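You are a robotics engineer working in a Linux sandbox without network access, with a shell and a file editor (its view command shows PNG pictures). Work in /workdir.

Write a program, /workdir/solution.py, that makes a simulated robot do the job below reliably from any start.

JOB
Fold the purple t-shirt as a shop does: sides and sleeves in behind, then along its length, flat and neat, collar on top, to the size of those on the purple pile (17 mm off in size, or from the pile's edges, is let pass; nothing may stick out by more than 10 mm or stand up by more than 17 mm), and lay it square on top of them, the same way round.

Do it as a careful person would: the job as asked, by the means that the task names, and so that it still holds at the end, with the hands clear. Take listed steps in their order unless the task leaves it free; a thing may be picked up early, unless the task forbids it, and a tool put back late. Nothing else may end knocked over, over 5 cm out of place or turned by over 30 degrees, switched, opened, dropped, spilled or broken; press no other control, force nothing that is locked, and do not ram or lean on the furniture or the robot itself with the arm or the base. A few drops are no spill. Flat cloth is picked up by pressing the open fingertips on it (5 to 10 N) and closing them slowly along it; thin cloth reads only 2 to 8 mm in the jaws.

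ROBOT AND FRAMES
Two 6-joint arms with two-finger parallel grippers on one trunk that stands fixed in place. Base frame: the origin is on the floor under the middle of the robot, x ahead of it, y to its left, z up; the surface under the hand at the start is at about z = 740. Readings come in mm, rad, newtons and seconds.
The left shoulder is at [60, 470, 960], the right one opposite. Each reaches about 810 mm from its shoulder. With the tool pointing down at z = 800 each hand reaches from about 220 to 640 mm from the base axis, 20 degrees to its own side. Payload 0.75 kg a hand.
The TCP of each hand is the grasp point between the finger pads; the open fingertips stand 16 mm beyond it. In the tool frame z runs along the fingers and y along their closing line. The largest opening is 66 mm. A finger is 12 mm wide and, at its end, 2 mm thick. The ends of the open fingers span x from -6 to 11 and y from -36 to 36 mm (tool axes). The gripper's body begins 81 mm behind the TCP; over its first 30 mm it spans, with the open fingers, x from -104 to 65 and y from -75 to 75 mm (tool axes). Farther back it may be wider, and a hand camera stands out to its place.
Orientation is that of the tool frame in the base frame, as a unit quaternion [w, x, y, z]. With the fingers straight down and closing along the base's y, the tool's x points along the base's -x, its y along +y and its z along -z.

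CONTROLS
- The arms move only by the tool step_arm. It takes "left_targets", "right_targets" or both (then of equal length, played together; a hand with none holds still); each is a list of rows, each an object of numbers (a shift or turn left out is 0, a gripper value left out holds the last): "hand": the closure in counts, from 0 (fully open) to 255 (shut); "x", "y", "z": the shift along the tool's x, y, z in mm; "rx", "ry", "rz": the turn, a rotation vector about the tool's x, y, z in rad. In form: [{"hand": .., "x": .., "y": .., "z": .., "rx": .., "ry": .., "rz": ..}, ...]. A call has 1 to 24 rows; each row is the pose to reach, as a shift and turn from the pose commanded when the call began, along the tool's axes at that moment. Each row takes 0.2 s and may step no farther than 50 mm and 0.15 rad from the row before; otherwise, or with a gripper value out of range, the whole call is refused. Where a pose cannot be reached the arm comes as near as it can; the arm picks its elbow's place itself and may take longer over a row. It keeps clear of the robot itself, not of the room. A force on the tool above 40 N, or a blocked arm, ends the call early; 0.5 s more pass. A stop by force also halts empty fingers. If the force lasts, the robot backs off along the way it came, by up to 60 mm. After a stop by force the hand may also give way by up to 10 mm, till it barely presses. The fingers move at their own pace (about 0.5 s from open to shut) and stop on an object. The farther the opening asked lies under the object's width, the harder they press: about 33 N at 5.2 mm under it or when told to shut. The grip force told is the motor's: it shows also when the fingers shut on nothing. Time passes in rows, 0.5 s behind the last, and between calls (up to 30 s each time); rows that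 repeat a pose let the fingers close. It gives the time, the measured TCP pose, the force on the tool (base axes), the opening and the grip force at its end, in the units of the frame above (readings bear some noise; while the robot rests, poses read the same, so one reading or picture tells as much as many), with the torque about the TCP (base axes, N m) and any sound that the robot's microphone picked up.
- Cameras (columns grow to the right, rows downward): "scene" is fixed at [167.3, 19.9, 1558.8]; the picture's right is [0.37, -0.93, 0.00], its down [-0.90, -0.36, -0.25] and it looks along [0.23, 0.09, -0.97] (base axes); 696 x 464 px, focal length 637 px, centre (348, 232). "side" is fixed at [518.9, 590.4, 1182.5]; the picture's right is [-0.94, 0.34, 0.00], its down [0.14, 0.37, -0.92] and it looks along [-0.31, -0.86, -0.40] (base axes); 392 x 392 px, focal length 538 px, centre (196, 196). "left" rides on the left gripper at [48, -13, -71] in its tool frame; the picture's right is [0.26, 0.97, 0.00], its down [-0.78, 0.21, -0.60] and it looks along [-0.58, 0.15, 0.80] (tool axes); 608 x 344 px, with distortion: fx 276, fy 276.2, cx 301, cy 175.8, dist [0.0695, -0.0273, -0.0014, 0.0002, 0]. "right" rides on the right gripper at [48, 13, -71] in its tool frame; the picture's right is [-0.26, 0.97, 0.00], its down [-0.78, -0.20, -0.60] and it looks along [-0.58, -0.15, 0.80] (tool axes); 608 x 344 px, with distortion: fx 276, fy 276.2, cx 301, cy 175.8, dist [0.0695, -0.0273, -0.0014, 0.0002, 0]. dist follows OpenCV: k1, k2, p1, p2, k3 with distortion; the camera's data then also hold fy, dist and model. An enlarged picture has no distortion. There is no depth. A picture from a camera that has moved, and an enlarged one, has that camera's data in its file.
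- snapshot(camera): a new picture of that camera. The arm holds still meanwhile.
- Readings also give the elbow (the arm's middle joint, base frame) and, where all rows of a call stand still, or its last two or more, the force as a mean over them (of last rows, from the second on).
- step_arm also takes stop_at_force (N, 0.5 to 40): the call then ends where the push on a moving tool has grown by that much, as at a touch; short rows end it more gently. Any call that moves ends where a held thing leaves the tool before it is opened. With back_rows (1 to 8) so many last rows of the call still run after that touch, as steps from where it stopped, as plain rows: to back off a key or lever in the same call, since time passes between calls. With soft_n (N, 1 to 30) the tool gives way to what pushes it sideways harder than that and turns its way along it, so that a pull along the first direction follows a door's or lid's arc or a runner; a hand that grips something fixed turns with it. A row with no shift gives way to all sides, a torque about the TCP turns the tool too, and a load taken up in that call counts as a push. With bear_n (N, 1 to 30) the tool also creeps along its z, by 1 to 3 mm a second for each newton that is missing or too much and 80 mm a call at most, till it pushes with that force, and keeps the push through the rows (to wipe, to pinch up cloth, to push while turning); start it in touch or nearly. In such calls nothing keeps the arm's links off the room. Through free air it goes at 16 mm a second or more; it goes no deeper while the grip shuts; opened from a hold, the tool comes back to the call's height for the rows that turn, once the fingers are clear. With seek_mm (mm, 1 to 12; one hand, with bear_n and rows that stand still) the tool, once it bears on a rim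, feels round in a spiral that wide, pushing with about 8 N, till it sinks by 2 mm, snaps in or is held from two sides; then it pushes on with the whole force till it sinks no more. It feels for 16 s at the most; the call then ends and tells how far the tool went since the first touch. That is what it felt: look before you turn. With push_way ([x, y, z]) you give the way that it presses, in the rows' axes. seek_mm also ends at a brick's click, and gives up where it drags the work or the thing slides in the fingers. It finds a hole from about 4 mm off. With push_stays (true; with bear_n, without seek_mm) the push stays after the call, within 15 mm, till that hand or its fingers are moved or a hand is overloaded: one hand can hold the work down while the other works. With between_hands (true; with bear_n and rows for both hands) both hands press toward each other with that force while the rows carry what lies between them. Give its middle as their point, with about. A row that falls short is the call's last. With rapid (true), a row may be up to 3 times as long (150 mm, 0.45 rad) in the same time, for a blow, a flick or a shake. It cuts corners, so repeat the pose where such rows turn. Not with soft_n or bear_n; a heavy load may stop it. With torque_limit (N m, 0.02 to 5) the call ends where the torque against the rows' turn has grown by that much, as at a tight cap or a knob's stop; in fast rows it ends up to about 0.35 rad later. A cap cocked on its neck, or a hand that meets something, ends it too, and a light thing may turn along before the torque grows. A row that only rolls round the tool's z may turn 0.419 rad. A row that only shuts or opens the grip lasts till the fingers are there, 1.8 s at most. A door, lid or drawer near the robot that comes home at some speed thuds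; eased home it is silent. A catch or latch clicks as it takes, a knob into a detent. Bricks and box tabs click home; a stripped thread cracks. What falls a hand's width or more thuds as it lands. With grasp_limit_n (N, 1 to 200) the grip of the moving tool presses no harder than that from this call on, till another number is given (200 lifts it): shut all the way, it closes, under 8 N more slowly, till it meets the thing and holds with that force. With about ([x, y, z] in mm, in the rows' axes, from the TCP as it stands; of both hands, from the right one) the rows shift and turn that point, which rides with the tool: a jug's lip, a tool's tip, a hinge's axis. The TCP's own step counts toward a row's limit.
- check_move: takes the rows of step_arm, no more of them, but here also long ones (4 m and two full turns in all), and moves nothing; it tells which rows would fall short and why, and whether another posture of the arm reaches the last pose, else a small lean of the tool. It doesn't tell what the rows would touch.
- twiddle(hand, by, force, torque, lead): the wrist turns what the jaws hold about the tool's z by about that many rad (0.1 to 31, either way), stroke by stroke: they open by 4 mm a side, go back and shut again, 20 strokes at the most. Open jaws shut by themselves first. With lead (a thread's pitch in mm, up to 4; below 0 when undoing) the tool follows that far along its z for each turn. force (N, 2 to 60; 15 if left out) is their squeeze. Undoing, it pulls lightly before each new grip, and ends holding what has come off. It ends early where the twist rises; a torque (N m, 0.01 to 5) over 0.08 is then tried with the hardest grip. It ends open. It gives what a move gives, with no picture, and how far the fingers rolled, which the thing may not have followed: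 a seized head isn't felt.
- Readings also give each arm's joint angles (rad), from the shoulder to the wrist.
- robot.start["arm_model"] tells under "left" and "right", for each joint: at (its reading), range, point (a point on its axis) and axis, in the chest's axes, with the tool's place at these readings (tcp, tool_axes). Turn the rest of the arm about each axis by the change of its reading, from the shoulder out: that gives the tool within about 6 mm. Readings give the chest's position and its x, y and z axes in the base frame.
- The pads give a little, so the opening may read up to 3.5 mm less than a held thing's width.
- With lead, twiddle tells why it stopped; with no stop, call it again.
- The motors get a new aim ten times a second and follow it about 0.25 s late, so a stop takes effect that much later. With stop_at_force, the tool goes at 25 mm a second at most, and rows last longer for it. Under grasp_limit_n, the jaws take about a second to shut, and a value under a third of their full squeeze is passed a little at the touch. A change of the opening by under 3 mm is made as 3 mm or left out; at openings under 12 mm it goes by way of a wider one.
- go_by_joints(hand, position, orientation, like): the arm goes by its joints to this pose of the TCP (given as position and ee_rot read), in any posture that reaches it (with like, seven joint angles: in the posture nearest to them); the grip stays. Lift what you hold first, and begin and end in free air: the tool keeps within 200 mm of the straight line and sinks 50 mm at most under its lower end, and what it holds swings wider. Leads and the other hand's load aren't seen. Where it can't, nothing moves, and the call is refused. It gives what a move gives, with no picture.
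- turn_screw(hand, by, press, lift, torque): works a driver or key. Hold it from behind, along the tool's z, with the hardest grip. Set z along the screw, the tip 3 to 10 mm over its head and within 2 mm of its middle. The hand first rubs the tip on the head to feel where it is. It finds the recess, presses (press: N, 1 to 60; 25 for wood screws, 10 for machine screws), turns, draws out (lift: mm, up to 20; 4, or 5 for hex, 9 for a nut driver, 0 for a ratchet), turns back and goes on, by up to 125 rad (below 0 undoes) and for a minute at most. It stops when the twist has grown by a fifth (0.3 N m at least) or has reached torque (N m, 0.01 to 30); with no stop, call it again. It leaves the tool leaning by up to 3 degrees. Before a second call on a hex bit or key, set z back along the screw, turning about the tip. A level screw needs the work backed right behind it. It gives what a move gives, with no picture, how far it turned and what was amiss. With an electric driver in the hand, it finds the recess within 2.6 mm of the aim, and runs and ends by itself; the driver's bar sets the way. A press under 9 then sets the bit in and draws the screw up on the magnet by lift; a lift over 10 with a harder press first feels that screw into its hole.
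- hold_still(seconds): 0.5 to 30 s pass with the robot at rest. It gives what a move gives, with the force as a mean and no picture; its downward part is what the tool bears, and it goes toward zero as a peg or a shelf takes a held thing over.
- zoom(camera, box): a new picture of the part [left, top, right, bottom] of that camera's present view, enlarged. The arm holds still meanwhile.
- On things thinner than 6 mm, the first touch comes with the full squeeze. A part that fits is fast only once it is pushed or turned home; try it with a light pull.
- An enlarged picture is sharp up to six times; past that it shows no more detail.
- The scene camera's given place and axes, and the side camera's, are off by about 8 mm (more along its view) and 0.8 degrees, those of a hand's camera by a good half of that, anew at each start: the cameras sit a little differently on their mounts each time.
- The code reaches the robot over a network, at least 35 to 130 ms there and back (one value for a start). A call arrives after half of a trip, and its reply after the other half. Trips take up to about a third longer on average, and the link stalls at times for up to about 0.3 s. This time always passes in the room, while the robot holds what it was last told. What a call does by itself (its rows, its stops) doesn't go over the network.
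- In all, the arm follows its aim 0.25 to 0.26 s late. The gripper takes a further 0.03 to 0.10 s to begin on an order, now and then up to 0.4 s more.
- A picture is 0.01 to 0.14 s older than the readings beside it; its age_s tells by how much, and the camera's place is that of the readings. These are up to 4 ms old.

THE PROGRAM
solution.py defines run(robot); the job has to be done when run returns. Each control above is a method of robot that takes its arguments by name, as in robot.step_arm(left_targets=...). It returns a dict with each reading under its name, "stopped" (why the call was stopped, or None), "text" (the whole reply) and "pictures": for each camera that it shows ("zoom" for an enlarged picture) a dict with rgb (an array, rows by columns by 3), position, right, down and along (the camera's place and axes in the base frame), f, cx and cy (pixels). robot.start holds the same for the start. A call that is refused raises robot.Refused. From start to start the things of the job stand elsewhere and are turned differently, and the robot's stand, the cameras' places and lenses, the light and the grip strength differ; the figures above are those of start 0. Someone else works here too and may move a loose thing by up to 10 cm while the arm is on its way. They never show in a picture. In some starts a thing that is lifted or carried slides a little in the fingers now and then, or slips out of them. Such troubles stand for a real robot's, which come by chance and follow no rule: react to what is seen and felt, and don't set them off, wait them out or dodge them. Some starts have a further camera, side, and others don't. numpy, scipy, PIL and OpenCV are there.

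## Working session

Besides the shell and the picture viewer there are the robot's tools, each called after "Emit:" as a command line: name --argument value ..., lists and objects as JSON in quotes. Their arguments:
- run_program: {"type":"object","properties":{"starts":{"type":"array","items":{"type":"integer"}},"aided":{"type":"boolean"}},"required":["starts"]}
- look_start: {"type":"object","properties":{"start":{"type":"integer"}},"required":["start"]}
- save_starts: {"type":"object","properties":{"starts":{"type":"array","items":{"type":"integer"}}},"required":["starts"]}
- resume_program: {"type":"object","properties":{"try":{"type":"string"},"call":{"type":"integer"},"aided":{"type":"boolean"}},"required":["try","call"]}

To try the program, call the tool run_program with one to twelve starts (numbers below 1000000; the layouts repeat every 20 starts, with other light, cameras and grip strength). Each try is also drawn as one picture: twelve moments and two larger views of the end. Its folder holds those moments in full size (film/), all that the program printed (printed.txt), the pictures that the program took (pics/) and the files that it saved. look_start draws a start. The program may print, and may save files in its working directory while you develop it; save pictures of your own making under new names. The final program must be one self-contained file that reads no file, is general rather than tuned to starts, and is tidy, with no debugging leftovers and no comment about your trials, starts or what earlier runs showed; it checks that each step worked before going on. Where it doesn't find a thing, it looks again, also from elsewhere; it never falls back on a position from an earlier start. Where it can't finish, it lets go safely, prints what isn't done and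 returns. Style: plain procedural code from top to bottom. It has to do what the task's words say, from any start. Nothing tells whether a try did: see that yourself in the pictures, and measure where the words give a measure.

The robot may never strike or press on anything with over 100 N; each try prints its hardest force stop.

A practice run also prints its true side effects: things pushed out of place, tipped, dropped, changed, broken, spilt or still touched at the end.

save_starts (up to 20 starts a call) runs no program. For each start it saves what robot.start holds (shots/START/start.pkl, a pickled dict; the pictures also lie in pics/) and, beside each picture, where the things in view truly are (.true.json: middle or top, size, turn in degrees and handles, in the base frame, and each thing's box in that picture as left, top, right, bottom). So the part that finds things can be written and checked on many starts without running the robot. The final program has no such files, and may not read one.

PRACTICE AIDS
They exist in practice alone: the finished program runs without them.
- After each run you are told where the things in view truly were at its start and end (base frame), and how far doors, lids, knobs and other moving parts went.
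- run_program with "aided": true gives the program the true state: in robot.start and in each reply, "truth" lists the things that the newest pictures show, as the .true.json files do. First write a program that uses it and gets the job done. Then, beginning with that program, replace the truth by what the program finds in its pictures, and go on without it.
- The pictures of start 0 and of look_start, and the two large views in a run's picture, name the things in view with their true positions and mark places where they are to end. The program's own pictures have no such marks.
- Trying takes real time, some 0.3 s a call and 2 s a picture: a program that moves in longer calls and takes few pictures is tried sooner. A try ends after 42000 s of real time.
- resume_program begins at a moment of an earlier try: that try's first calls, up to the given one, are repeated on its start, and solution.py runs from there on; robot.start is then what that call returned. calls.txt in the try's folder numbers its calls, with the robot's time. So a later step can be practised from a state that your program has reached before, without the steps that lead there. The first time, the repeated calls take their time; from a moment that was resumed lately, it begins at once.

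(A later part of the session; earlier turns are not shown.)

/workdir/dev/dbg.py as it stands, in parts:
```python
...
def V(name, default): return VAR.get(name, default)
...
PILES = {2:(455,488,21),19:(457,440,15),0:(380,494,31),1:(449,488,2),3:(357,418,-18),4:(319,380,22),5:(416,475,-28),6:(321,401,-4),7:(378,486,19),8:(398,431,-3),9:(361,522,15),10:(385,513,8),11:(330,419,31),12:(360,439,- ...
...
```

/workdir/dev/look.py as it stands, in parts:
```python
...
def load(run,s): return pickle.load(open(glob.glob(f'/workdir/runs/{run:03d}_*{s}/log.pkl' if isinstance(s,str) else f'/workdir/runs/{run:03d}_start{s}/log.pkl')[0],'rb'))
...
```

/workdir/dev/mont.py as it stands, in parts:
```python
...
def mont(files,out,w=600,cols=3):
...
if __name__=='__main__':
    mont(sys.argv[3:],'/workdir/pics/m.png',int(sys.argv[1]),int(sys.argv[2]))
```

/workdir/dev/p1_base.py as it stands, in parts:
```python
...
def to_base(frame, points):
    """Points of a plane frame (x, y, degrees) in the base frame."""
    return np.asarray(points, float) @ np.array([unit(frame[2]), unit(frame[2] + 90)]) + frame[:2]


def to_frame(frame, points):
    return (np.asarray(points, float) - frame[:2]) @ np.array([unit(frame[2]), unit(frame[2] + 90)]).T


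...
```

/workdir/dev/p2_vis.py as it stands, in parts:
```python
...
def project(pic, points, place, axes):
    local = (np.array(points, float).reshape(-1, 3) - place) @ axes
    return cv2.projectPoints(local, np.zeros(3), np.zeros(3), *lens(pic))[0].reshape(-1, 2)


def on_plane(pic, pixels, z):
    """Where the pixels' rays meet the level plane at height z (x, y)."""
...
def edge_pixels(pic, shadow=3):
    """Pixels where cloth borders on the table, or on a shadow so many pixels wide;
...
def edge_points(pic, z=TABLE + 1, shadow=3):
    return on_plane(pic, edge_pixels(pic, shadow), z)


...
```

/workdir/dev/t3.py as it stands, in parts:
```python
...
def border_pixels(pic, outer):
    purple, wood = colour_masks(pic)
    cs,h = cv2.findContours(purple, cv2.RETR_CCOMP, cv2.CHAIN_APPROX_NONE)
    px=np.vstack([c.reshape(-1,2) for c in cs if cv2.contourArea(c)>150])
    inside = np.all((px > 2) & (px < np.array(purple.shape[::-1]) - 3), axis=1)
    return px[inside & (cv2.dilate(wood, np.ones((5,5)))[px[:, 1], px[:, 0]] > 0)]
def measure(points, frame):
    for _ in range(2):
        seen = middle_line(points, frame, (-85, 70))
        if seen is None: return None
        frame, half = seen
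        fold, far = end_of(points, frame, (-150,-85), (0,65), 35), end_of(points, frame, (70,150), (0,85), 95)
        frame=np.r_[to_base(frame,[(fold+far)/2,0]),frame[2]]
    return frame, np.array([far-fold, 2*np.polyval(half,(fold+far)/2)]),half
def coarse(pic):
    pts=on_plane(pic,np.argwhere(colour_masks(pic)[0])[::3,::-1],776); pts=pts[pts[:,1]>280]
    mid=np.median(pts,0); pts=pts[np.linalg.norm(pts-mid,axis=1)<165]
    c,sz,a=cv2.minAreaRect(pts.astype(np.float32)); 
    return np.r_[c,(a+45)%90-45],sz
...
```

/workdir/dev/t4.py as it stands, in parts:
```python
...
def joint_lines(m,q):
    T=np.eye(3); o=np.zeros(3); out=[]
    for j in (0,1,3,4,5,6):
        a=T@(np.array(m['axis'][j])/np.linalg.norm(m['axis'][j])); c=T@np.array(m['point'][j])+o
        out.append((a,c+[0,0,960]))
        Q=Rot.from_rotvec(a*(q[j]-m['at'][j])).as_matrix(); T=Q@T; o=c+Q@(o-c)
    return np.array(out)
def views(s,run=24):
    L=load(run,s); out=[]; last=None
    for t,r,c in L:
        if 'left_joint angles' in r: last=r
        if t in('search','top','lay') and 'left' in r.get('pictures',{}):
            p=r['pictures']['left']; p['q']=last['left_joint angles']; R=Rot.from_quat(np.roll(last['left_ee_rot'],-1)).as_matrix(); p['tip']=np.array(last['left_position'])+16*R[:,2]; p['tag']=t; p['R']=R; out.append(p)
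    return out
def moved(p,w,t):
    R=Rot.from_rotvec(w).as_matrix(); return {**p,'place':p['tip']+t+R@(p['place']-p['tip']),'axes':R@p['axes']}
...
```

```bash
cd /workdir/dev; cat p5_len.py p6_pile.py p7_run.py; for f in dbg.py var.py keys.py insp.py mk.sh mkr.sh mkx.sh r1.py x3.py; do echo "#### $f"; cat $f; done
```

```text
# ---------------------------------------------------------------- folding it along its length

def hem_grip(frame, hem, half, side):
    """A pinch on the hem, in the middle of that side's flap; the hand leans outward to make room for the other."""
    across = half - V("inset", 27)

    def find(points):
        edge = side_line(points, frame, side, (hem + 8, hem + 70), (half - 24, half + 24))
        if edge is None:
            return None
        y = np.polyval(edge, hem + 30) - half + across
        x = end_of(points[side * to_frame(frame, points)[:, 1] > 0], frame, (hem - 26, hem + 26), (y - 14, y + 14))
        log("hem", side, x, hem, y, across)  #D
        return None if x is None else to_base(frame, [x, side * y])

    closing = V("closing", 150) + side * frame[2]
    axes = facing(closing, 30, closing + 90, side=side) @ Rot.from_euler("x", side * V("pitch", 0), degrees=True).as_matrix()
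    return dict(place=to_base(frame, [hem, side * across]), find=find, outward=side * closing, depth=V("hem_depth", 38), axes=axes)


def hem_axes(turn, side, forward):
    """Rotation of a hand that carries the hem, its wrist tipped toward the collar by so many degrees."""
    return (Rot.from_euler("yz", [forward, turn], degrees=True).as_matrix()
            @ facing(V("carry", 175), 30 + forward / 3, V("carry", 175) + 90, side=side))


def fold_length(robot, frame):
    """Takes the hem with both hands, draws the shirt closer and lays the hem on the collar.
    Returns the packet's frame (its middle and the direction of its collar) and its size."""
    points = scene_edges(robot, TABLE + 5)
    frame, half = middle_line(points, frame, (30, 400))
    hem, collar = end_of(points, frame, (-40, 50), (0, 75)), end_of(points, frame, (410, 490), (0, 75), 92)
    log("strip", frame, np.polyval(half, [0, 215, 430]) * 2, hem, collar)  #D
    grips = {hand: hem_grip(frame, hem, np.polyval(half, 30), side) for hand, side in SIGN.items()}
    offsets = pinch(robot, grips, 3.0)
    held = {hand: to_frame(frame, tip_of(hand)[:2] - offsets[hand]) for hand in HANDS}
    log("held", *held.values(), *offsets.values())  #D
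    depth = V("hem_depth", 38) * np.cos(np.radians(180 - V("closing", 150))) - V("lost", 4)
    free = (collar - hem) / 2 - depth
    apex = TABLE + V("apex", 0.87) * free

    def way(x, z, forward):
        return {hand: ([*(to_base(frame, [x, held[hand][1] + V("spread", 6) * side]) + 0.7 * offsets[hand]), z],
                       hem_axes(frame[2], side, forward)) for hand, side in SIGN.items()}

    back = to_frame(frame, [V("back", 150), frame[1]])[0]
    move(robot, shifted(HANDS, [6, 0, 35]), way(hem + depth + 10, TABLE + 0.7 * free, -5), way(hem, apex - 10, -5), step=30)
    move(robot, way(back, apex, -5), step=30)
    mark(robot, "drawn")  #D
    points = scene_edges(robot, TABLE + 5)
    drawn = end_of(points, frame, (collar - 260, collar + 10), (0, 75), 99)
    seen = middle_line(points, frame, (drawn - 170, drawn - 35))
    frame = seen[0]
    collar = end_of(points, frame, (drawn - 40, drawn + 15), (0, 75), 92)
    log("drawn", frame, collar)  #D
    end = collar - V("short", 8) - depth
    foot = end - free
    move(robot, way(foot, apex, 0), step=30)
    mark(robot, "apex")  #D
    move(robot, *[way(foot + share * free, TABLE + 22 + height * (apex - TABLE - 22), 15 * share)
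                  for share, height in ((0.25, 0.92), (0.55, 0.64), (0.8, 0.32), (1, 0))], step=25)
    make_up(robot, {hand: pose[0] for hand, pose in way(end, TABLE + 22, 15).items()}, (1, 1, 1), tolerance=4)
    mark(robot, "hem_laid")  #D
    move(robot, {**{hand: (AIM[hand][0] + [0, 0, 3], None, 24) for hand in HANDS}, "rows": 2})
    move(robot, way(end + V("sweep", 25), AIM["left"][0][2] + 6, 6), way(end + V("sweep", 25) - 10, 850, 0), step=20)
    withdraw(robot)

    points = scene_edges(robot, TABLE + 8)
    mark(robot, "packet")  #D
    seen = middle_line(points, frame, (collar - 195, collar - 35))
    fold = end_of(points, frame, (collar - 290, collar - 150), (0, 70))
    if seen is None or fold is None:
        raise Failed("the fold along the length did not come out")
    frame, half = seen
    far = end_of(points, frame, (collar - 40, collar + 50), (0, 85), 92)
    middle = (fold + far) / 2
    log("packet", frame, fold, far - collar, far - fold, 2 * np.polyval(half, [fold, far]))  #D
    return np.r_[to_base(frame, [middle, 0]), frame[2]], np.array([far - fold, 2 * np.polyval(half, middle)])

# ---------------------------------------------------------------- laying it on the pile

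PILE_TOP = 782.0
SCOOP_TILT, SCOOP_OPENING = 58.0, 56.0


def lower_finger(axes, opening):
    """From between the fingertips to the lower one."""
    return -np.sign(axes[2, 1]) * axes[:, 1] * (opening / 2 + 1)


def draw_out(robot, hand):
    """Lifts the upper finger off the cloth and draws the lower one out from under it."""
    move(robot, {hand: (AIM[hand][0] - lower_finger(AIM[hand][1], 24), None, 32), "rows": 3})
    back = -unit(bearing(AIM[hand][1][:, 2]))
    move(robot, shifted([hand], np.r_[85 * back, 0]), shifted([hand], np.r_[95 * back, 60]), step=18)


def page_axes(turn, tilt, side):
    """Rotation of the hand that holds the packet's side edge, from a tilt of -58 on the table to +62 on the pile."""
    across = 90 + side * turn
    return facing(across, tilt, across, side=side) @ Rot.from_euler("y", -10, degrees=True).as_matrix()


def take_packet(robot, packet, size, side):
    """The hand on the pile's side slides its lower finger under that edge of the packet, while the other one
    holds the packet down, and shuts. Returns the held point in the packet's frame."""
    hand, other = HANDS[::side]
    axes = page_axes(packet[2], -SCOOP_TILT, side)
    inward, sideways = unit(bearing(axes[:, 2])), unit(bearing(axes[:, 2]) + 90)
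    depth = V("depth", 60)
    goal = to_base(packet, [V("grip_x", 112) - size[0] / 2, side * (size[1] / 2 - depth)])

    def lower_tip():
        return tip_of(hand) + lower_finger(tool_pose(hand)[1], SCOOP_OPENING)

    move(robot, *[{hand: (np.r_[goal - (depth + 30) * inward, z] - lower_finger(axes, SCOOP_OPENING), axes, SCOOP_OPENING)}
                  for z in (820, 775, 760)])
    free_gap = NOW[hand + "_finger_gap"]
    for _ in range(5):
        move(robot, shifted([hand], [0, 0, -25]), step=5, stop_at_force=8)
        if NOW[hand + "_finger_gap"] < free_gap - 0.25:
            break
    else:
        raise Failed("the table was not felt")
    upper = 2 * tip_of(hand) - lower_tip()
    seen = fingertip_in(picture(robot, "scene"), upper + [0, 0, TABLE + 1 - lower_tip()[2]], bearing(inward))
    if seen is None:
        raise Failed("the fingers were not seen beside the packet")
    error = upper[:2] - seen
    log("error", error, lower_tip())  #D
    goal = goal + error

    spot = to_base(packet, [V("grip_x", 112) - size[0] / 2, -V("pin_y", 25) * side])
    outward = bearing(spot - SHOULDER[other][:2])
    move(robot, {other: ([*spot, 830], leaning(other, [*spot, TABLE], (outward + 90) % 180, outward), 40)},
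         {other: ([*spot, 785],)}, {other: ([*spot, TABLE + 6],), "rows": 3})

    # The finger only skims the table, and moves from side to side so that the cloth does not cling to it.
    edge = AIM[hand][0] + np.r_[goal - (depth + 6) * inward - lower_tip()[:2], 0]
    strokes = int(depth / V("stroke", 6))
    ways = [{hand: (edge + np.r_[(depth + 6) * k / strokes * inward + V("sway", 14) * (-1) ** k * (k < strokes) * sideways,
                                 np.interp(k / strokes, [0.3, 0.8], [0, V("rise", 4)])],), "rows": 2} for k in range(1, strokes + 1)]
    move(robot, {hand: (edge,), "rows": 4})
    move(robot, *ways)
    make_up(robot, {hand: tip_of(hand) + np.r_[goal - lower_tip()[:2], 0]}, tolerance=4)
    log("scoop", to_frame([*goal, bearing(inward)], lower_tip()[:2]), lower_tip()[2])  #D
    mark(robot, "under")  #D
    move(robot, {hand: ([*(lower_tip()[:2] + V("shove", 2) * inward), tip_of(hand)[2] - 4], None, 0), "rows": 4}, {"rows": 2}, grasp_limit_n=30)
    if not holds(hand):
        raise Slipped("the fingers did not get under the cloth")
    held = to_frame(packet, tip_of(hand)[:2] - error)
    log("held", held, size, NOW[hand + "_finger_gap"])  #D
    withdraw(robot, [other])
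    mark(robot, "scooped")  #D
    return held


def turn_onto_pile(robot, held, size, packet, pile, side):
    """Draws the packet across the pile by its edge and turns it back like a page, so that its front comes up.
    It trails flat behind the hand and passes the upright quickly, so that the flaps in it do not drop."""
    hand = HANDS[side < 0]
    hanging, half = abs(held[1]) + size[1] / 2, size[1] / 2

    def way(across, height, tilt):
        tip = np.r_[to_base(pile, [held[0], side * across]), PILE_TOP + height]
        while stretch(hand, tip, page_axes(pile[2], tilt, side)) > 571 and abs(tilt) > 2:
            tilt -= np.sign(tilt)
        return {hand: (tip, page_axes(pile[2], tilt, side))}

    low, over, top = V("low", 78), V("over", 75), hanging - (PILE_TOP - TABLE) + V("top", 0)
    ways = [{hand: ([*(tip_of(hand)[:2] + [0, 40 * side]), TABLE + low], page_axes(packet[2], -50, side))},
            way(-half - 40, low - 33, -50), way(-half + 20, low - 15, -50), way(half - 60, low, -45), way(half + 15, low, -30),
            way(half + over, (low + top) / 2, -8), way(half + over, top, 14), way(half + 5, top, 34),
            way(half - 65, low, 50), way(half - hanging + 14, 45, 60), way(half - hanging, 17, 62)]
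    move(robot, *ways, step=V("haul", 80), rapid=True)
    end = np.r_[to_base(pile, held * [1, -1]), PILE_TOP + 15]
    make_up(robot, {hand: end}, (1, 1, 1))
    mark(robot, "laid", hand, scene=False)  #D
    draw_out(robot, hand)


def view_pile(robot, pile, side):
    """A picture of the pile from above; the hand always comes there by the same way."""
    hand = HANDS[side < 0]
    tip = np.r_[pile[:2] - [np.interp(pile[0], [300, 460], [0, 70]), 13 * side], 1040]
    axes = facing(90, 22, 180)
    move(robot, {hand: (tip - [20, 40 * side, 50], axes, 66)}, {hand: (tip,), "rows": 3})
    return picture(robot, hand)




def run(robot):
    NOW.update(robot.start)
    for hand in HANDS:
        AIM[hand] = [*tool_pose(hand), 66]
    frame = survey(robot)
    pile, size = true_pile(robot), np.array([229.0, 189.0])
    side = 1
    creases = {}
    taper = 4 / SHOULDER_X
    frame, creases[-1] = fold_side(robot, frame, creases, -1, np.array([taper, size[1] / 2 - 4.5]))
    wanted = np.array([2 * taper, size[1] - 9]) - creases[-1]
    frame, creases[1] = fold_side(robot, frame, creases, 1, wanted)
    packet, made = fold_length(robot, frame)
    view_pile(robot, pile, side); mark(robot, "before", "left", scene=False)
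    withdraw(robot, ["left"])
    held = take_packet(robot, packet, made, side)
    turn_onto_pile(robot, held, made, packet, pile, side)
    view_pile(robot, pile, side); mark(robot, "after", "left")
    withdraw(robot)
#### dbg.py

import pickle, sys, traceback
DRY = False
LOG = []
OUT = open("out.txt", "w")
VAR = {}
def V(name, default): return VAR.get(name, default)
def fmt(a):
    if isinstance(a, str): return a
    try: return str(np.round(np.array(a, float), 1).tolist())
    except Exception: return str(a)
def log(*a): print(*map(fmt, a), file=OUT, flush=True)
def trace(part):
    who = [f.name for f in traceback.extract_stack()[:-2] if f.name not in ('<module>', 'run', '_run')][-2:]
    o = f"  t={NOW['time']:.1f} {'>'.join(who)}"
    for h in part[0]:
        o += f" | {h[0]} {fmt(tip_of(h))} e={fmt(tip_of(h)-part[-1][h][0])} F={np.round(NOW[h+'_ft_force']).astype(int).tolist()} g={NOW[h+'_finger_gap']}"
    if NOW['stopped'] and 'as was asked' in NOW['stopped']: o += ' TOUCH'
    elif NOW['stopped']: o += ' STOP ' + NOW['stopped'][:90]; print('STOP', NOW['time'], who, NOW['stopped'][:70])
    if 'out of reach' in NOW['text']: o += ' SHORT ' + str([v for k, v in NOW.items() if 'out of reach' in k])[:200]; print('SHORT', NOW['time'], who)
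    print(o, file=OUT, flush=True)
class Wrap:
    def __init__(s, r): s.r = r; s.start = r.start; s.Refused = r.Refused; s.tag = ''; s.truth = r.start.get('truth', [])
    def __getattr__(s, n):
        def f(**k):
            r = getattr(s.r, n)(**k); s.truth = r.get('truth', s.truth)
            tag = s.tag or [x.name for x in traceback.extract_stack()[:-1] if x.name not in ('picture', '_picture', 'scene_edges', '<dictcomp>')][-1]
            LOG.append((tag, dict(r), {h: list(AIM[h]) for h in AIM})); return r
        return f
_picture = picture
def picture(robot, camera):
    p = _picture(robot, camera)
    if LOG: LOG[-1][1]['pictures'] = {camera: p}
    return p
def mark(robot, tag, *hands, scene=True):
    robot.tag = tag
    cams = list(hands) + (['side'] if scene and V('side', 0) else []) + (['scene'] if scene else [])
    for c in cams:
        p = picture(robot, c); LOG[-1][1]['pictures'] = {c: p}
    robot.tag = ''
    t = [t for t in robot.truth if t['name'] == 'purple t-shirt']
    if t and scene: log('#' + tag, 'own', [c[:2] for c in t[0]['own_corners']], 'neck', t[0]['neck'], 'top', t[0]['top_z'], 'c', t[0]['centre'])
PILES = {2:(455,488,21),19:(457,440,15),0:(380,494,31),1:(449,488,2),3:(357,418,-18),4:(319,380,22),5:(416,475,-28),6:(321,401,-4),7:(378,486,19),8:(398,431,-3),9:(361,522,15),10:(385,513,8),11:(330,419,31),12:(360,439,-17),13:(389,455,-8),14:(461,506,18),15:(385,490,10),16:(376,406,18),17:(306,505,-5),18:(463,511,11)}
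def true_pile(robot): return np.array(PILES[VAR['start']], float)
_run = run
def run(robot):
    VAR['start'] = which(robot) if robot.start.get('time', 0) < 1 else -1
    VAR.update(VARIANTS.get(VAR['start'], {})); VAR.setdefault('side', VAR['start'] in (0, 1, 6, 7, 16))
    try: _run(Wrap(robot))
    except Failed as e: print('FAILED', e); log('FAILED', traceback.format_exc())
    finally:
        if not DRY: pickle.dump(LOG, open('log.pkl', 'wb'))
#### var.py
VARIANTS = {'r': dict(depth=48, sway=20, stroke=5, grip_x=114)}
#### keys.py
KEYS={(316.1, 156.6, 1028.2): 0, (475.1, 289.2, 966.3): 1, (268.6, 107.2, 1067.9): 2, (318.3, 153.7, 1055.6): 3, (319.5, 150.6, 1058.3): 4, (383.4, 164.9, 987.9): 5, (360.5, 209.5, 1055.3): 6, (321.5, 147.3, 1058.6): 7, (426.0, 252.8, 989.7): 8, (406.1, 202.1, 974.8): 9, (385.8, 157.0, 966.9): 10, (379.5, 172.8, 997.5): 11, (363.7, 204.2, 1036.5): 12, (383.8, 162.7, 968.2): 13, (358.1, 215.0, 1008.0): 14, (378.6, 174.0, 985.0): 15, (400.5, 237.7, 1040.2): 16, (301.9, 183.0, 1073.9): 17, (364.9, 202.7, 1033.1): 18, (266.2, 112.8, 1074.3): 19}
def which(robot):
    p=np.array(robot.start['left_position'])
    return min(KEYS.items(),key=lambda kv:np.linalg.norm(np.array(kv[0])-p))[1]
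#### insp.py

def inspect(robot, pile):
    """Debug: views from above and from both sides."""
    def at(local, z, axes, tag):
        try:
            move(robot, {"left": ([*to_base(pile, local), z], axes, 66)}, step=100, rapid=True)
            mark(robot, tag, "left", scene=False)
        except Failed as e: log("inspect", tag, str(e))
    def level(look, tilt):   # camera looks toward the azimuth
        return facing(look + 90 + 15, tilt, look)
    move(robot, {"left": ([*AIM["left"][0][:2], max(AIM["left"][0][2], 900)],)})
    if V("views", 1): at([0, -235], 900, level(pile[2] + 90, 0), "right_side")
    view_pile(robot, pile, 1); mark(robot, "after", "left")
    if V("views", 1):
        move(robot, shifted(["left"], [0, 70, -30])); mark(robot, "stereo", "left", scene=False)
        at([0, 120], 960, facing(pile[2] + 60), "x")
        at([0, 235], 900, level(pile[2] - 90, 0), "left_side")
#### mk.sh
#!/bin/bash
cd /workdir/dev
if [ "$1" = final ]; then cat p[1-7]_*.py | grep -v '#D$' > ../solution.py
else cat p[1-7]_*.py keys.py var.py dbg.py > ../solution.py; fi
python3 -m py_compile ../solution.py; date
#### mkr.sh
#!/bin/bash
# mkr.sh RUN START CALL runfile
cd /workdir/dev
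python3 st.py $1 $2 $3 > /tmp/state.py
cat p[1-6]_*.py /tmp/state.py insp.py $4 keys.py var.py dbg.py > ../solution.py; python3 -m py_compile ../solution.py; date
#### mkx.sh
#!/bin/bash
cd /workdir/dev
cat p[1-6]_*.py $1 keys.py var.py dbg.py > ../solution.py; python3 -m py_compile ../solution.py; date
#### r1.py
def run(robot):
    packet, made = restore(robot)
    pile = true_pile(robot)
    held = take_packet(robot, packet, made, 1)
    turn_onto_pile(robot, held, made, packet, pile, 1)
    inspect(robot, pile)
#### x3.py
def sight(pile, toward, tilt, height):
    axes = facing(toward - 90 - 15, tilt, toward)
    along = axes @ np.array([-0.58, 0.15, 0.8]); down = axes @ np.array([-0.78, 0.21, -0.6])
    ray = along - 0.12 * down
    off = ray[:2] / -ray[2] * height
    off *= min(1, 75 / np.linalg.norm(off))
    return np.r_[pile[:2] - off, PILE_TOP + height] - axes @ [48, -13, -87], axes

def run(robot):
    NOW.update(robot.start)
    for hand in HANDS:
        AIM[hand] = [*tool_pose(hand), 66]
    pics = [robot.start["pictures"]["left"]]
    withdraw(robot); pics.append(picture(robot, "left"))
    move(robot, {"left": ([340, 455, 1060], facing(90, 22, 180))}); pics.append(picture(robot, "left"))
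    calibrate_mount("left", pics)
    mark(robot, "search", "left", scene=False)
    pile = true_pile(robot)
    for a, tilt, h in ((180, 25, 320), (180, 30, 260), (225, 30, 300), (260, 36, 290), (260, 52, 290), (180, 12, 290), (135, 36, 300), (90, 30, 290), (90, 45, 270), (90, 58, 290), (90, 58, 230)):
        try:
            move(robot, {"left": sight(pile, a + pile[2] * (a == 90), tilt, h)}); mark(robot, "top", "left", scene=False)
        except Failed as e: log("fail", a, tilt, h)
    axes = page_axes(pile[2], 62, 1)
    move(robot, {"left": ([*to_base(pile, [0, -45]), 900], axes, 0)})
    for local, z, opening in (([-60, -80], 860, 0), ([0, -45], 805, 0)):
        move(robot, {"left": ([*to_base(pile, local), z], axes, opening)}, {"rows": 1}); mark(robot, "lay", "left", scene=z == 805)
    move(robot, shifted(["left"], [0, 0, 60]))
```

```bash
cd /workdir/dev; for f in t3.py t4.py t5.py dry2.py dry3.py vi.py look.py; do echo "#### $f"; cat $f; done
```

```text
#### t3.py
from look import *
exec(open('p1_base.py').read()); exec(open('p2_vis.py').read())
exec(open('dbg.py').read().split('def true_pile')[0].split('PILES')[-1].join(['PILES','']))
from scipy.spatial import cKDTree
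def log(*a): pass
PILE_TOP=782.
def border_pixels(pic, outer):
    purple, wood = colour_masks(pic)
    cs,h = cv2.findContours(purple, cv2.RETR_CCOMP, cv2.CHAIN_APPROX_NONE)
    px=np.vstack([c.reshape(-1,2) for c in cs if cv2.contourArea(c)>150])
    inside = np.all((px > 2) & (px < np.array(purple.shape[::-1]) - 3), axis=1)
    return px[inside & (cv2.dilate(wood, np.ones((5,5)))[px[:, 1], px[:, 0]] > 0)]
def measure(points, frame):
    for _ in range(2):
        seen = middle_line(points, frame, (-85, 70))
        if seen is None: return None
        frame, half = seen
        fold, far = end_of(points, frame, (-150,-85), (0,65), 35), end_of(points, frame, (70,150), (0,85), 95)
        frame=np.r_[to_base(frame,[(fold+far)/2,0]),frame[2]]
    return frame, np.array([far-fold, 2*np.polyval(half,(fold+far)/2)]),half
def coarse(pic):
    pts=on_plane(pic,np.argwhere(colour_masks(pic)[0])[::3,::-1],776); pts=pts[pts[:,1]>280]
    mid=np.median(pts,0); pts=pts[np.linalg.norm(pts-mid,axis=1)<165]
    c,sz,a=cv2.minAreaRect(pts.astype(np.float32)); 
    return np.r_[c,(a+45)%90-45],sz
if __name__=='__main__':
  ims=[]
  for s in (0,2,5,6,14,17,19,7):
    L=load(24,s); c=np.array(PILES[s],float)
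    o=f'{s:2d}'
    for p in pics(L,'search','left')+pics(L,'top','left'):
        f,sz=coarse(p); m=measure(edge_points(p,774),f)
        o+=f' | {np.round(f-c)} '+('None' if m is None else f'{np.round(m[0]-c,1)} {np.round(m[1])}')
    print(o)
#### t4.py
from t3 import *
import sys
np.set_printoptions(suppress=True,linewidth=200,precision=1)
def joint_lines(m,q):
    T=np.eye(3); o=np.zeros(3); out=[]
    for j in (0,1,3,4,5,6):
        a=T@(np.array(m['axis'][j])/np.linalg.norm(m['axis'][j])); c=T@np.array(m['point'][j])+o
        out.append((a,c+[0,0,960]))
        Q=Rot.from_rotvec(a*(q[j]-m['at'][j])).as_matrix(); T=Q@T; o=c+Q@(o-c)
    return np.array(out)
def views(s,run=24):
    L=load(run,s); out=[]; last=None
    for t,r,c in L:
        if 'left_joint angles' in r: last=r
        if t in('search','top','lay') and 'left' in r.get('pictures',{}):
            p=r['pictures']['left']; p['q']=last['left_joint angles']; R=Rot.from_quat(np.roll(last['left_ee_rot'],-1)).as_matrix(); p['tip']=np.array(last['left_position'])+16*R[:,2]; p['tag']=t; p['R']=R; out.append(p)
    return out
def moved(p,w,t):
    R=Rot.from_rotvec(w).as_matrix(); return {**p,'place':p['tip']+t+R@(p['place']-p['tip']),'axes':R@p['axes']}
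def template():
    p=views(14)[0]; f,_=coarse(p); f,size,half=measure(edge_points(p,774),f)
    return to_frame(f,on_plane(p,border_pixels(p,0),775))*1.01
if __name__=='__main__':
  T=template(); T=T[np.abs(T).max(1)<120]; T=T[(T[:,0]>-72)|(T[:,0]<-103)|(np.abs(T[:,1])>72)]; tree=cKDTree(T)
  for s in map(int,sys.argv[1].split(',')):
    V=views(s); c=np.array(PILES[s],float)+[-1,1,0]; m=pickle.load(open(f'/workdir/shots/{s}/start.pkl','rb'))['arm_model']['left']
    for p in V:
        px=border_pixels(p,0); loc=to_frame(c,on_plane(p,px,775))
        ok=(np.abs(loc).max(1)<(160 if p['tag']!='lay' else 260))&((loc[:,1]>-62)|(p['tag']!='lay'))&((loc[:,0]>-62)|(loc[:,0]<-100)|(np.abs(loc[:,1])>72))
        px=px[ok]; p['px']=px[::max(1,len(px)//120)]; p['J']=joint_lines(m,p['q'])
    def corr(p,e):
        a,cc=p['J'][:,0],p['J'][:,1]; r=np.radians(e[:6])
        return r@a+p['R']@np.radians(e[6:9]), r@np.cross(a,p['tip']-cc)
    def res(e,VV):
        return np.r_[np.concatenate([tree.query(to_frame(c,on_plane(moved(p,*corr(p,e)),p['px'],775)))[0] for p in VV]),e/np.r_[[1]*3,[2.5]*3,[.4]*3]]
    e=np.zeros(9)
    for VV,fs in ((V[:3],20),(V[:3],3),(V,8),(V,2)): e=least_squares(res,e,args=(VV,),loss='cauchy',f_scale=fs,diff_step=None,x_scale=1).x
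    print(s,'offsets',e)
    for p in V:
        w,t=corr(p,e); f=lambda x:np.r_[tree.query(to_frame(c,on_plane(moved(p,w+np.radians(x[:3]),t+x[3:]),p['px'],775)))[0],x/[1,1,1,4,4,4]]
        x=least_squares(f,np.zeros(6),loss='cauchy',f_scale=2).x
        print('  ',p['tag'].ljust(6),len(p['px']),'model',np.degrees(w),t,'extra',x,'med',np.median(f(0*x)).round(1),np.median(f(x)).round(1))
#### t5.py
from t4 import *
T=template()/1.01*1.012; T=T[np.abs(T).max(1)<120]; T=T[(T[:,0]>-72)|(T[:,0]<-103)|(np.abs(T[:,1])>72)]; tree=cKDTree(T)
def dist(q,c): return tree.query(to_frame(c,on_plane(q,q['px'],775)))[0]*300/(q['place'][2]-775)
for s in map(int,sys.argv[1].split(',')):
    A=views(s,25); V=[p for p in A if p['tag']!='lay']; c=np.array(PILES[s],float)+[-1,1,0]; m=pickle.load(open(f'/workdir/shots/{s}/start.pkl','rb'))['arm_model']['left']
    for p in A: p['J']=joint_lines(m,p['q'])
    for p in V:
        f,_=coarse(p); mm=measure(edge_points(p,774),np.r_[f[:2],c[2]]); f=mm[0]; p['f0']=f; p['size']=mm[1]
        px=border_pixels(p,0); loc=to_frame(f,on_plane(p,px,775))
        ok=(np.abs(loc).max(1)<125)&((loc[:,0]>-66)|(loc[:,0]<-100)|(np.abs(loc[:,1])>72))
        px=px[ok]; p['px']=px[::max(1,len(px)//200)]
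        w0=np.r_[(c[1]-f[1])/300,-(c[0]-f[0])/300,np.radians(c[2]-f[2])]
        g=lambda x:np.r_[dist(moved(p,np.radians(x[:3]),x[3:]),c),x/[3,3,3,12,12,8]]
        x=np.r_[np.degrees(w0),0,0,0]
        for fs in (6,2): x=least_squares(g,x,loss='soft_l1',f_scale=fs).x
        p['x']=x; p['med']=np.median(g(x))
    def corr(p,e):
        a,cc=p['J'][:,0],p['J'][:,1]; r=np.radians(e[:6])
        return r@a+p['R']@np.radians(e[6:9]), r@np.cross(a,p['tip']-cc)
    def res(e,VV): return np.r_[np.concatenate([dist(moved(p,*corr(p,e)),c) for p in VV]),3*e/np.r_[[1]*3,[2.5]*3,[.4]*3]]
    e=least_squares(lambda e:np.r_[np.concatenate([np.degrees(corr(p,e)[0])-p['x'][:3] for p in V]),np.concatenate([(corr(p,e)[1]-p['x'][3:])/5 for p in V]),e/np.r_[[1]*3,[2.5]*3,[.4]*3]],np.zeros(9)).x
    e=least_squares(res,e,args=(V,),loss='soft_l1',f_scale=2).x
    print(s,'offsets',e)
    for p in A:
        w,t=corr(p,e)
        if p['tag']=='lay': print('   lay model',np.degrees(w),t); continue
        print('  ',np.degrees(np.array(p['q'])[[4,5,6]]).round(),'pile',p['f0']-c,p['size'].round(),'pnp',p['x'],p['med'].round(1),'model',np.degrees(w),t,np.median(dist(moved(p,w,t),c)).round(1))
#### dry2.py
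import sys,os,numpy as np
from dry import Fake
os.makedirs('/tmp/dry',exist_ok=True); os.chdir('/tmp/dry')
for n in sys.argv[1:]:
    g={}; exec(compile(open('/workdir/solution.py').read(),'sol','exec'),g); g['DRY']=True
    f=Fake(int(n))
    def loc(robot,creases,guess=None,part=None): return (np.array([200,19.7,0.]) if guess is None else np.array(guess,float)),None
    g['locate_shirt']=loc; g['corner_near']=lambda pic,e,*a,**k:e; g['fit_shape']=lambda p,poly,fr,*a,**k:np.array(fr,float)
    g['side_line']=lambda *a,**k:np.array([4/431,90.5]); g['fingertip_in']=lambda p,e,*a:e[:2]; g['calibrate_mount']=lambda *a:None
    g['calibrate_scene']=lambda p,f:(g['SCENE'].update(place=p['place'],axes=p['axes']),f)[1]
    def edges(pic,z=0,sh=0):
        fr=sys._getframe(1); L=fr.f_locals
        if fr.f_code.co_name=='scoop': return g['to_base'](L['edge_frame'],np.c_[np.zeros(60),np.linspace(-44,44,60)])
        return np.c_[np.full(60,236+218.),np.linspace(-20,90,60)]
    g['edge_points']=edges; E=iter([-8,436,-8,-8,275,275,52,275]); g['end_of']=lambda p,f,span,*a:next(E)
    print('start',n); g['run'](f); print(' time',round(f.t),'calls',f.calls)
#### dry3.py
import sys,os,numpy as np
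from dry import Fake
os.makedirs('/tmp/dry',exist_ok=True); os.chdir('/tmp/dry')
for n in map(int,sys.argv[1:]):
    g={}; exec(compile(open('/workdir/solution.py').read(),'sol','exec'),g); g['DRY']=True
    f=Fake(0); g['fingertip_in']=lambda p,e,*a:e[:2]
    def restore(robot):
        g['VAR'].update(start=n,side=False,**g['VARIANTS'].get('r',{})); g['NOW'].update(robot.start)
        for h in g['HANDS']: g['AIM'][h]=[*g['tool_pose'](h),66]
        g['withdraw'](robot)
        return np.array([385.,0,0]),np.array([225.,185])
    g["restore"]=restore; g["which"]=lambda r:n; g["calibrate_mount"]=lambda *a:None
    print('start',n); g['run'](f); print(' time',round(f.t),'calls',f.calls)
#### vi.py
# vi.py RUN START : end views
from look import *
import sys,re
exec(open('p1_base.py').read())
exec(open('dbg.py').read().split('def true_pile')[0].split('PILES')[-1].join(['PILES','']))
ims=[]
for a in sys.argv[1:]:
    run,s=map(int,a.split(':')); L=load(run,s); c=np.array(PILES[s%20],float)
    t=[t for t in L[-1][1]['truth']+[t for x in L[::-1] for t in x[1].get('truth',[])] if t['name']=='purple t-shirt'][0]
    print(a,'own',np.round(to_frame(c,np.array(t['own_corners'])[:,:2])).astype(int).tolist(),[int(p[2]) for p in t['own_corners']],'neck',np.round(to_frame(c,t['neck'][:2])),t['neck'][2],'top',t['top_z'],'corners',np.round(to_frame(c,np.array(t['corners'])[:,:2])).astype(int).tolist())
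    P=pics(L,'after','left')
    im=bright(top(P[-1],c[0]-190,c[0]+190,c[1]-190,c[1]+190,1.2,797))
    M=cv2.getRotationMatrix2D((228,228),-c[2],1); ims.append(lab(cv2.warpAffine(im,M,(456,456))[33:423,33:423],a))
    for tag,az in (('right_side',90),('left_side',-90)):
        P=pics(L,tag,'left')
        if not P: continue
        p=P[0]; at=np.r_[c[:2],790]; z=at-p['place']; z/=np.linalg.norm(z); x=np.cross(z,[0,0,1]); x/=np.linalg.norm(x); y=np.cross(z,x)
        u,v=np.meshgrid(np.arange(-292,293),np.arange(-195,195)); W=at+(u.reshape(-1,1)*x+v.reshape(-1,1)*y)*0.62
        uv=project(p,W,p['place'],p['axes']).reshape(*u.shape,2).astype(np.float32)
        ims.append(lab(bright(np.ascontiguousarray(cv2.remap(p['rgb'],uv[...,0],uv[...,1],cv2.INTER_CUBIC)[:,:,::-1])),tag))
n=len(ims)//len(sys.argv[1:])
if n==1: mont(ims,'../pics/m.png',390,4)
else: cv2.imwrite('../pics/m.png',np.vstack([np.hstack(ims[i:i+n]) for i in range(0,len(ims),n)]))
#### look.py
from vis0 import *
from mont import mont
import sys,glob,os
def top(pic,x0=170,x1=690,y0=-280,y1=320,s=0.75,z=745,C=None,R=None):
    xs=np.arange(x1,x0,-1/s); ys=np.arange(y1,y0,-1/s)
    Y,X=np.meshgrid(ys,xs); P=np.c_[X.ravel(),Y.ravel(),np.full(X.size,z)]
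    C=np.array(pic.get('place',pic['position'])) if C is None else C; R=axes(pic) if R is None else R
    c=(P-C)@R; n=c[:,:2]/np.maximum(c[:,2:],1); r2=(n*n).sum(1,keepdims=True); d=D(pic)
    n=n*(1+d[0]*np.minimum(r2,2)+d[1]*np.minimum(r2,2)**2)
    uv=(n*pic['f']+[pic['cx'],pic['cy']]).reshape(*X.shape,2).astype(np.float32)
    return np.ascontiguousarray(cv2.remap(pic['rgb'],uv[...,0],uv[...,1],cv2.INTER_CUBIC)[:,:,::-1])
def load(run,s): return pickle.load(open(glob.glob(f'/workdir/runs/{run:03d}_*{s}/log.pkl' if isinstance(s,str) else f'/workdir/runs/{run:03d}_start{s}/log.pkl')[0],'rb'))
def pics(L,tag,cam): return [r['pictures'][cam] for t,r,c in L if t==tag and cam in r.get('pictures',{})]
def lab(im,t):
    im=np.ascontiguousarray(im); cv2.putText(im,str(t),(4,18),0,0.6,(0,255,255),2); return im
def bgr(p): return np.ascontiguousarray(p['rgb'][:,:,::-1])
def bright(im): return np.clip(im*(215/np.percentile(im.max(2),90)),0,255).astype(np.uint8)
def fix(p):
    p=dict(p)
    if 'axes' not in p: p.update(axes=axes0(p),place=np.array(p['position'],float))
    return p
```

```bash
cd /workdir/dev; cat > t6.py <<'EOF'
from t4 import *
from t4 import views as load_views
EDGE=774.
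def corners_of(frame,size,half):
    return to_base(frame,[(x*size[0]/2, y*np.polyval(half,x*size[0]/2)) for x in(-1,1) for y in (-1,1)])
def corr(p,e):
    a,cc=p['J'][:,0],p['J'][:,1]; r=np.radians(e[:6])
    return r@a+p['R']@np.radians(e[6:9]), r@np.cross(a,p['tip']-cc)
PR=np.r_[[1]*3,[2.5]*3,[.4]*3]
def fitA(V):
    def res(e):
        P=np.array([on_plane(moved(p,*corr(p,e)),p['cpx'],EDGE) for p in V])
        return np.r_[(P-P.mean(0)).ravel()/2.5,e/PR]
    return least_squares(res,np.zeros(9),loss='soft_l1').x
def fitB(V,e):
    def res(e):
        P=[on_plane(moved(p,*corr(p,e)),p['px'],776) for p in V]; tree=cKDTree(P[0])
        return np.r_[np.concatenate([tree.query(q[::max(1,len(q)//150)])[0] for q in P[1:]]),3*e/PR]
    return least_squares(res,e,loss='cauchy',f_scale=2).x
for s in map(int,sys.argv[1].split(',')):
    A=load_views(s,25); V=[p for p in A if p['tag']!='lay']; c=np.array(PILES[s],float); m=pickle.load(open(f'/workdir/shots/{s}/start.pkl','rb'))['arm_model']['left']
    for p in A: p['J']=joint_lines(m,p['q'])
    for p in V:
        f,_=coarse(p); mm=measure(edge_points(p,EDGE),np.r_[f[:2],c[2]])
        p['cpx']=project(p,np.c_[corners_of(*mm),[EDGE]*4],p['place'],p['axes'])
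        px=border_pixels(p,0); loc=to_frame(mm[0],on_plane(p,px,775)); p['px']=px[np.abs(loc).max(1)<125]
    lay=A[-1]
    print(s,len(V))
    for name,idx in (('all',[6,0,1,2,3,4,5,7,8,9,10,11]),('4',[6,5,10,11]),('5',[6,0,5,8,11]),('3',[6,5,11]),('3b',[6,0,11])):
        VV=[V[i] for i in idx if i<len(V)]
        e=fitA(VV)
        o='  '+name.ljust(4)
        for e in (e,fitB(VV,e)):
            F=[measure(edge_points(moved(p,*corr(p,e)),EDGE),c) for p in VV]
            f=np.mean([x[0] for x in F],0); size=np.mean([x[1] for x in F],0)
            w,t=corr(lay,e)
            o+=f' | pile {f-c} size {size} tip {np.r_[to_frame(f,(lay["tip"]+t)[:2]),lay["tip"][2]+t[2]]} yaw {np.degrees(w[2])-(f-c)[2]:.1f}'
        print(o)
EOF
time python3 t6.py 2,4,6,7,16,3
```

```text
2 12
  all  | pile [ 2.8 13.9  1.6] size [216.9 178.2] tip [  7.8 -59.6 817.4] yaw -5.0 | pile [  9.2 -16.3  -2.2] size [216.7 177.8] tip [  4.1 -56.9 816. ] yaw -5.1Traceback (most recent call last):
  File "/workdir/dev/t6.py", line 35, in <module>
    f=np.mean([x[0] for x in F],0); size=np.mean([x[1] for x in F],0)
               ~^^^
TypeError: 'NoneType' object is not subscriptable

real	0m2.581s
user	0m2.966s
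sys	0m0.273s
```

```bash
cd /workdir/dev; sed -i "s/F=\[measure(edge_points(moved(p,\*corr(p,e)),EDGE),c) for p in VV\]/F=[measure(edge_points(moved(p,*corr(p,e)),EDGE),np.r_[coarse(moved(p,*corr(p,e)))[0][:2],c[2]]) for p in VV]/" t6.py; time python3 t6.py 2,4,6,7,16,3
```

```text
2 12
  all  | pile [ 2.8 13.9  1.6] size [216.9 178.2] tip [  7.8 -59.6 817.4] yaw -5.0 | pile [  9.2 -16.3  -2.2] size [216.7 177.8] tip [  4.1 -56.9 816. ] yaw -5.1
  4    | pile [ 0.1 12.5  1.8] size [216.8 179.6] tip [  8.8 -57.7 817.8] yaw -4.9 | pile [  9.9 -62.6  -8.4] size [217.6 179.8] tip [  5.7 -54.6 817.1] yaw -4.8
  5    | pile [ 1.7 15.1  1.6] size [215.2 176.6] tip [  8.1 -59.4 816.2] yaw -5.5 | pile [6.2 9.9 1.5] size [216.1 176.9] tip [  3.6 -56.5 817. ] yaw -6.0
  3    | pile [-0.  13.7  1.8] size [215.4 177.9] tip [  8.8 -58.4 816.7] yaw -5.2 | pile [6.7 8.2 2.5] size [216.1 178.1] tip [  2.8 -54.9 814.9] yaw -5.2
  3b   | pile [-2.3 11.3  1.4] size [210.6 174.5] tip [ 11.  -55.7 811.3] yaw -5.3 | pile [4.  7.1 3.2] size [209. 173.] tip [  5.3 -51.8 806.9] yaw -6.9Traceback (most recent call last):
  File "/workdir/dev/t6.py", line 25, in <module>
    p['cpx']=project(p,np.c_[corners_of(*mm),[EDGE]*4],p['place'],p['axes'])
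                             ~~~~~~~~~~^^^^^
TypeError: __main__.corners_of() argument after * must be an iterable, not NoneType

real	0m4.857s
user	0m5.158s
sys	0m0.426s
```

```bash
cd /workdir/dev; cat > /tmp/a.py <<'EOF'
import sys; sys.path.insert(0,'/workdir/dev')
from t4 import *
A=views(4,25); ims=[]
for i,p in enumerate(A[:12]):
    f,sz=coarse(p); mm=measure(edge_points(p,774),np.r_[f[:2],22]); print(i,f,sz,None if mm is None else mm[:2])
    im=bgr(p); 
    for x,y in edge_pixels(p): im[y,x]=(0,255,0)
    ims.append(lab(im,i))
mont(ims,'/workdir/pics/m.png',400,4)
EOF
python3 /tmp/a.py
```

```text
0 [322.1 417.3  20.6] (210.78890991210938, 173.882080078125) (array([323.8, 415.9,  22.9]), array([211.4, 168. ]))
1 [325.9 409.1  19.5] (215.8681640625, 176.99937438964844) (array([327.7, 409. ,  21.8]), array([217.2, 174.3]))
2 [323.7 404.8  19.9] (213.3003387451172, 178.86227416992188) (array([324. , 404.5,  21.1]), array([212.8, 174.3]))
3 [313.6 410.8  18.8] (211.96322631835938, 177.4691925048828) (array([315.8, 408.5,  21.2]), array([212.6, 171.6]))
4 [321.9 366.8  22.5] (211.15835571289062, 252.1876983642578) None
5 [304.6 390.5   2.5] (205.4078369140625, 229.04922485351562) (array([298. , 401.8,  20.3]), array([208.1, 164.3]))
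6 [325.9 405.8  20.3] (216.05467224121094, 178.1592254638672) (array([327.2, 404.6,  21.5]), array([216.9, 173.5]))
7 [333.9 405.2  18.8] (218.87298583984375, 187.15745544433594) (array([336.4, 403.3,  21.4]), array([220. , 179.2]))
8 [336.9 400.4  19.7] (219.7269744873047, 185.10548400878906) (array([338.2, 399.2,  21.2]), array([221.3, 178.5]))
9 [339.8 398.   19. ] (221.58924865722656, 195.0706329345703) (array([341.6, 397. ,  20.8]), array([223.2, 186.2]))
10 [339.8 399.2  16.9] (220.03579711914062, 195.77236938476562) (array([343.8, 396.6,  20.7]), array([223.3, 185.8]))
11 [341.3 393.3  19.1] (221.9690399169922, 196.55990600585938) (array([342.3, 393.3,  20.1]), array([223.8, 187.7]))
```

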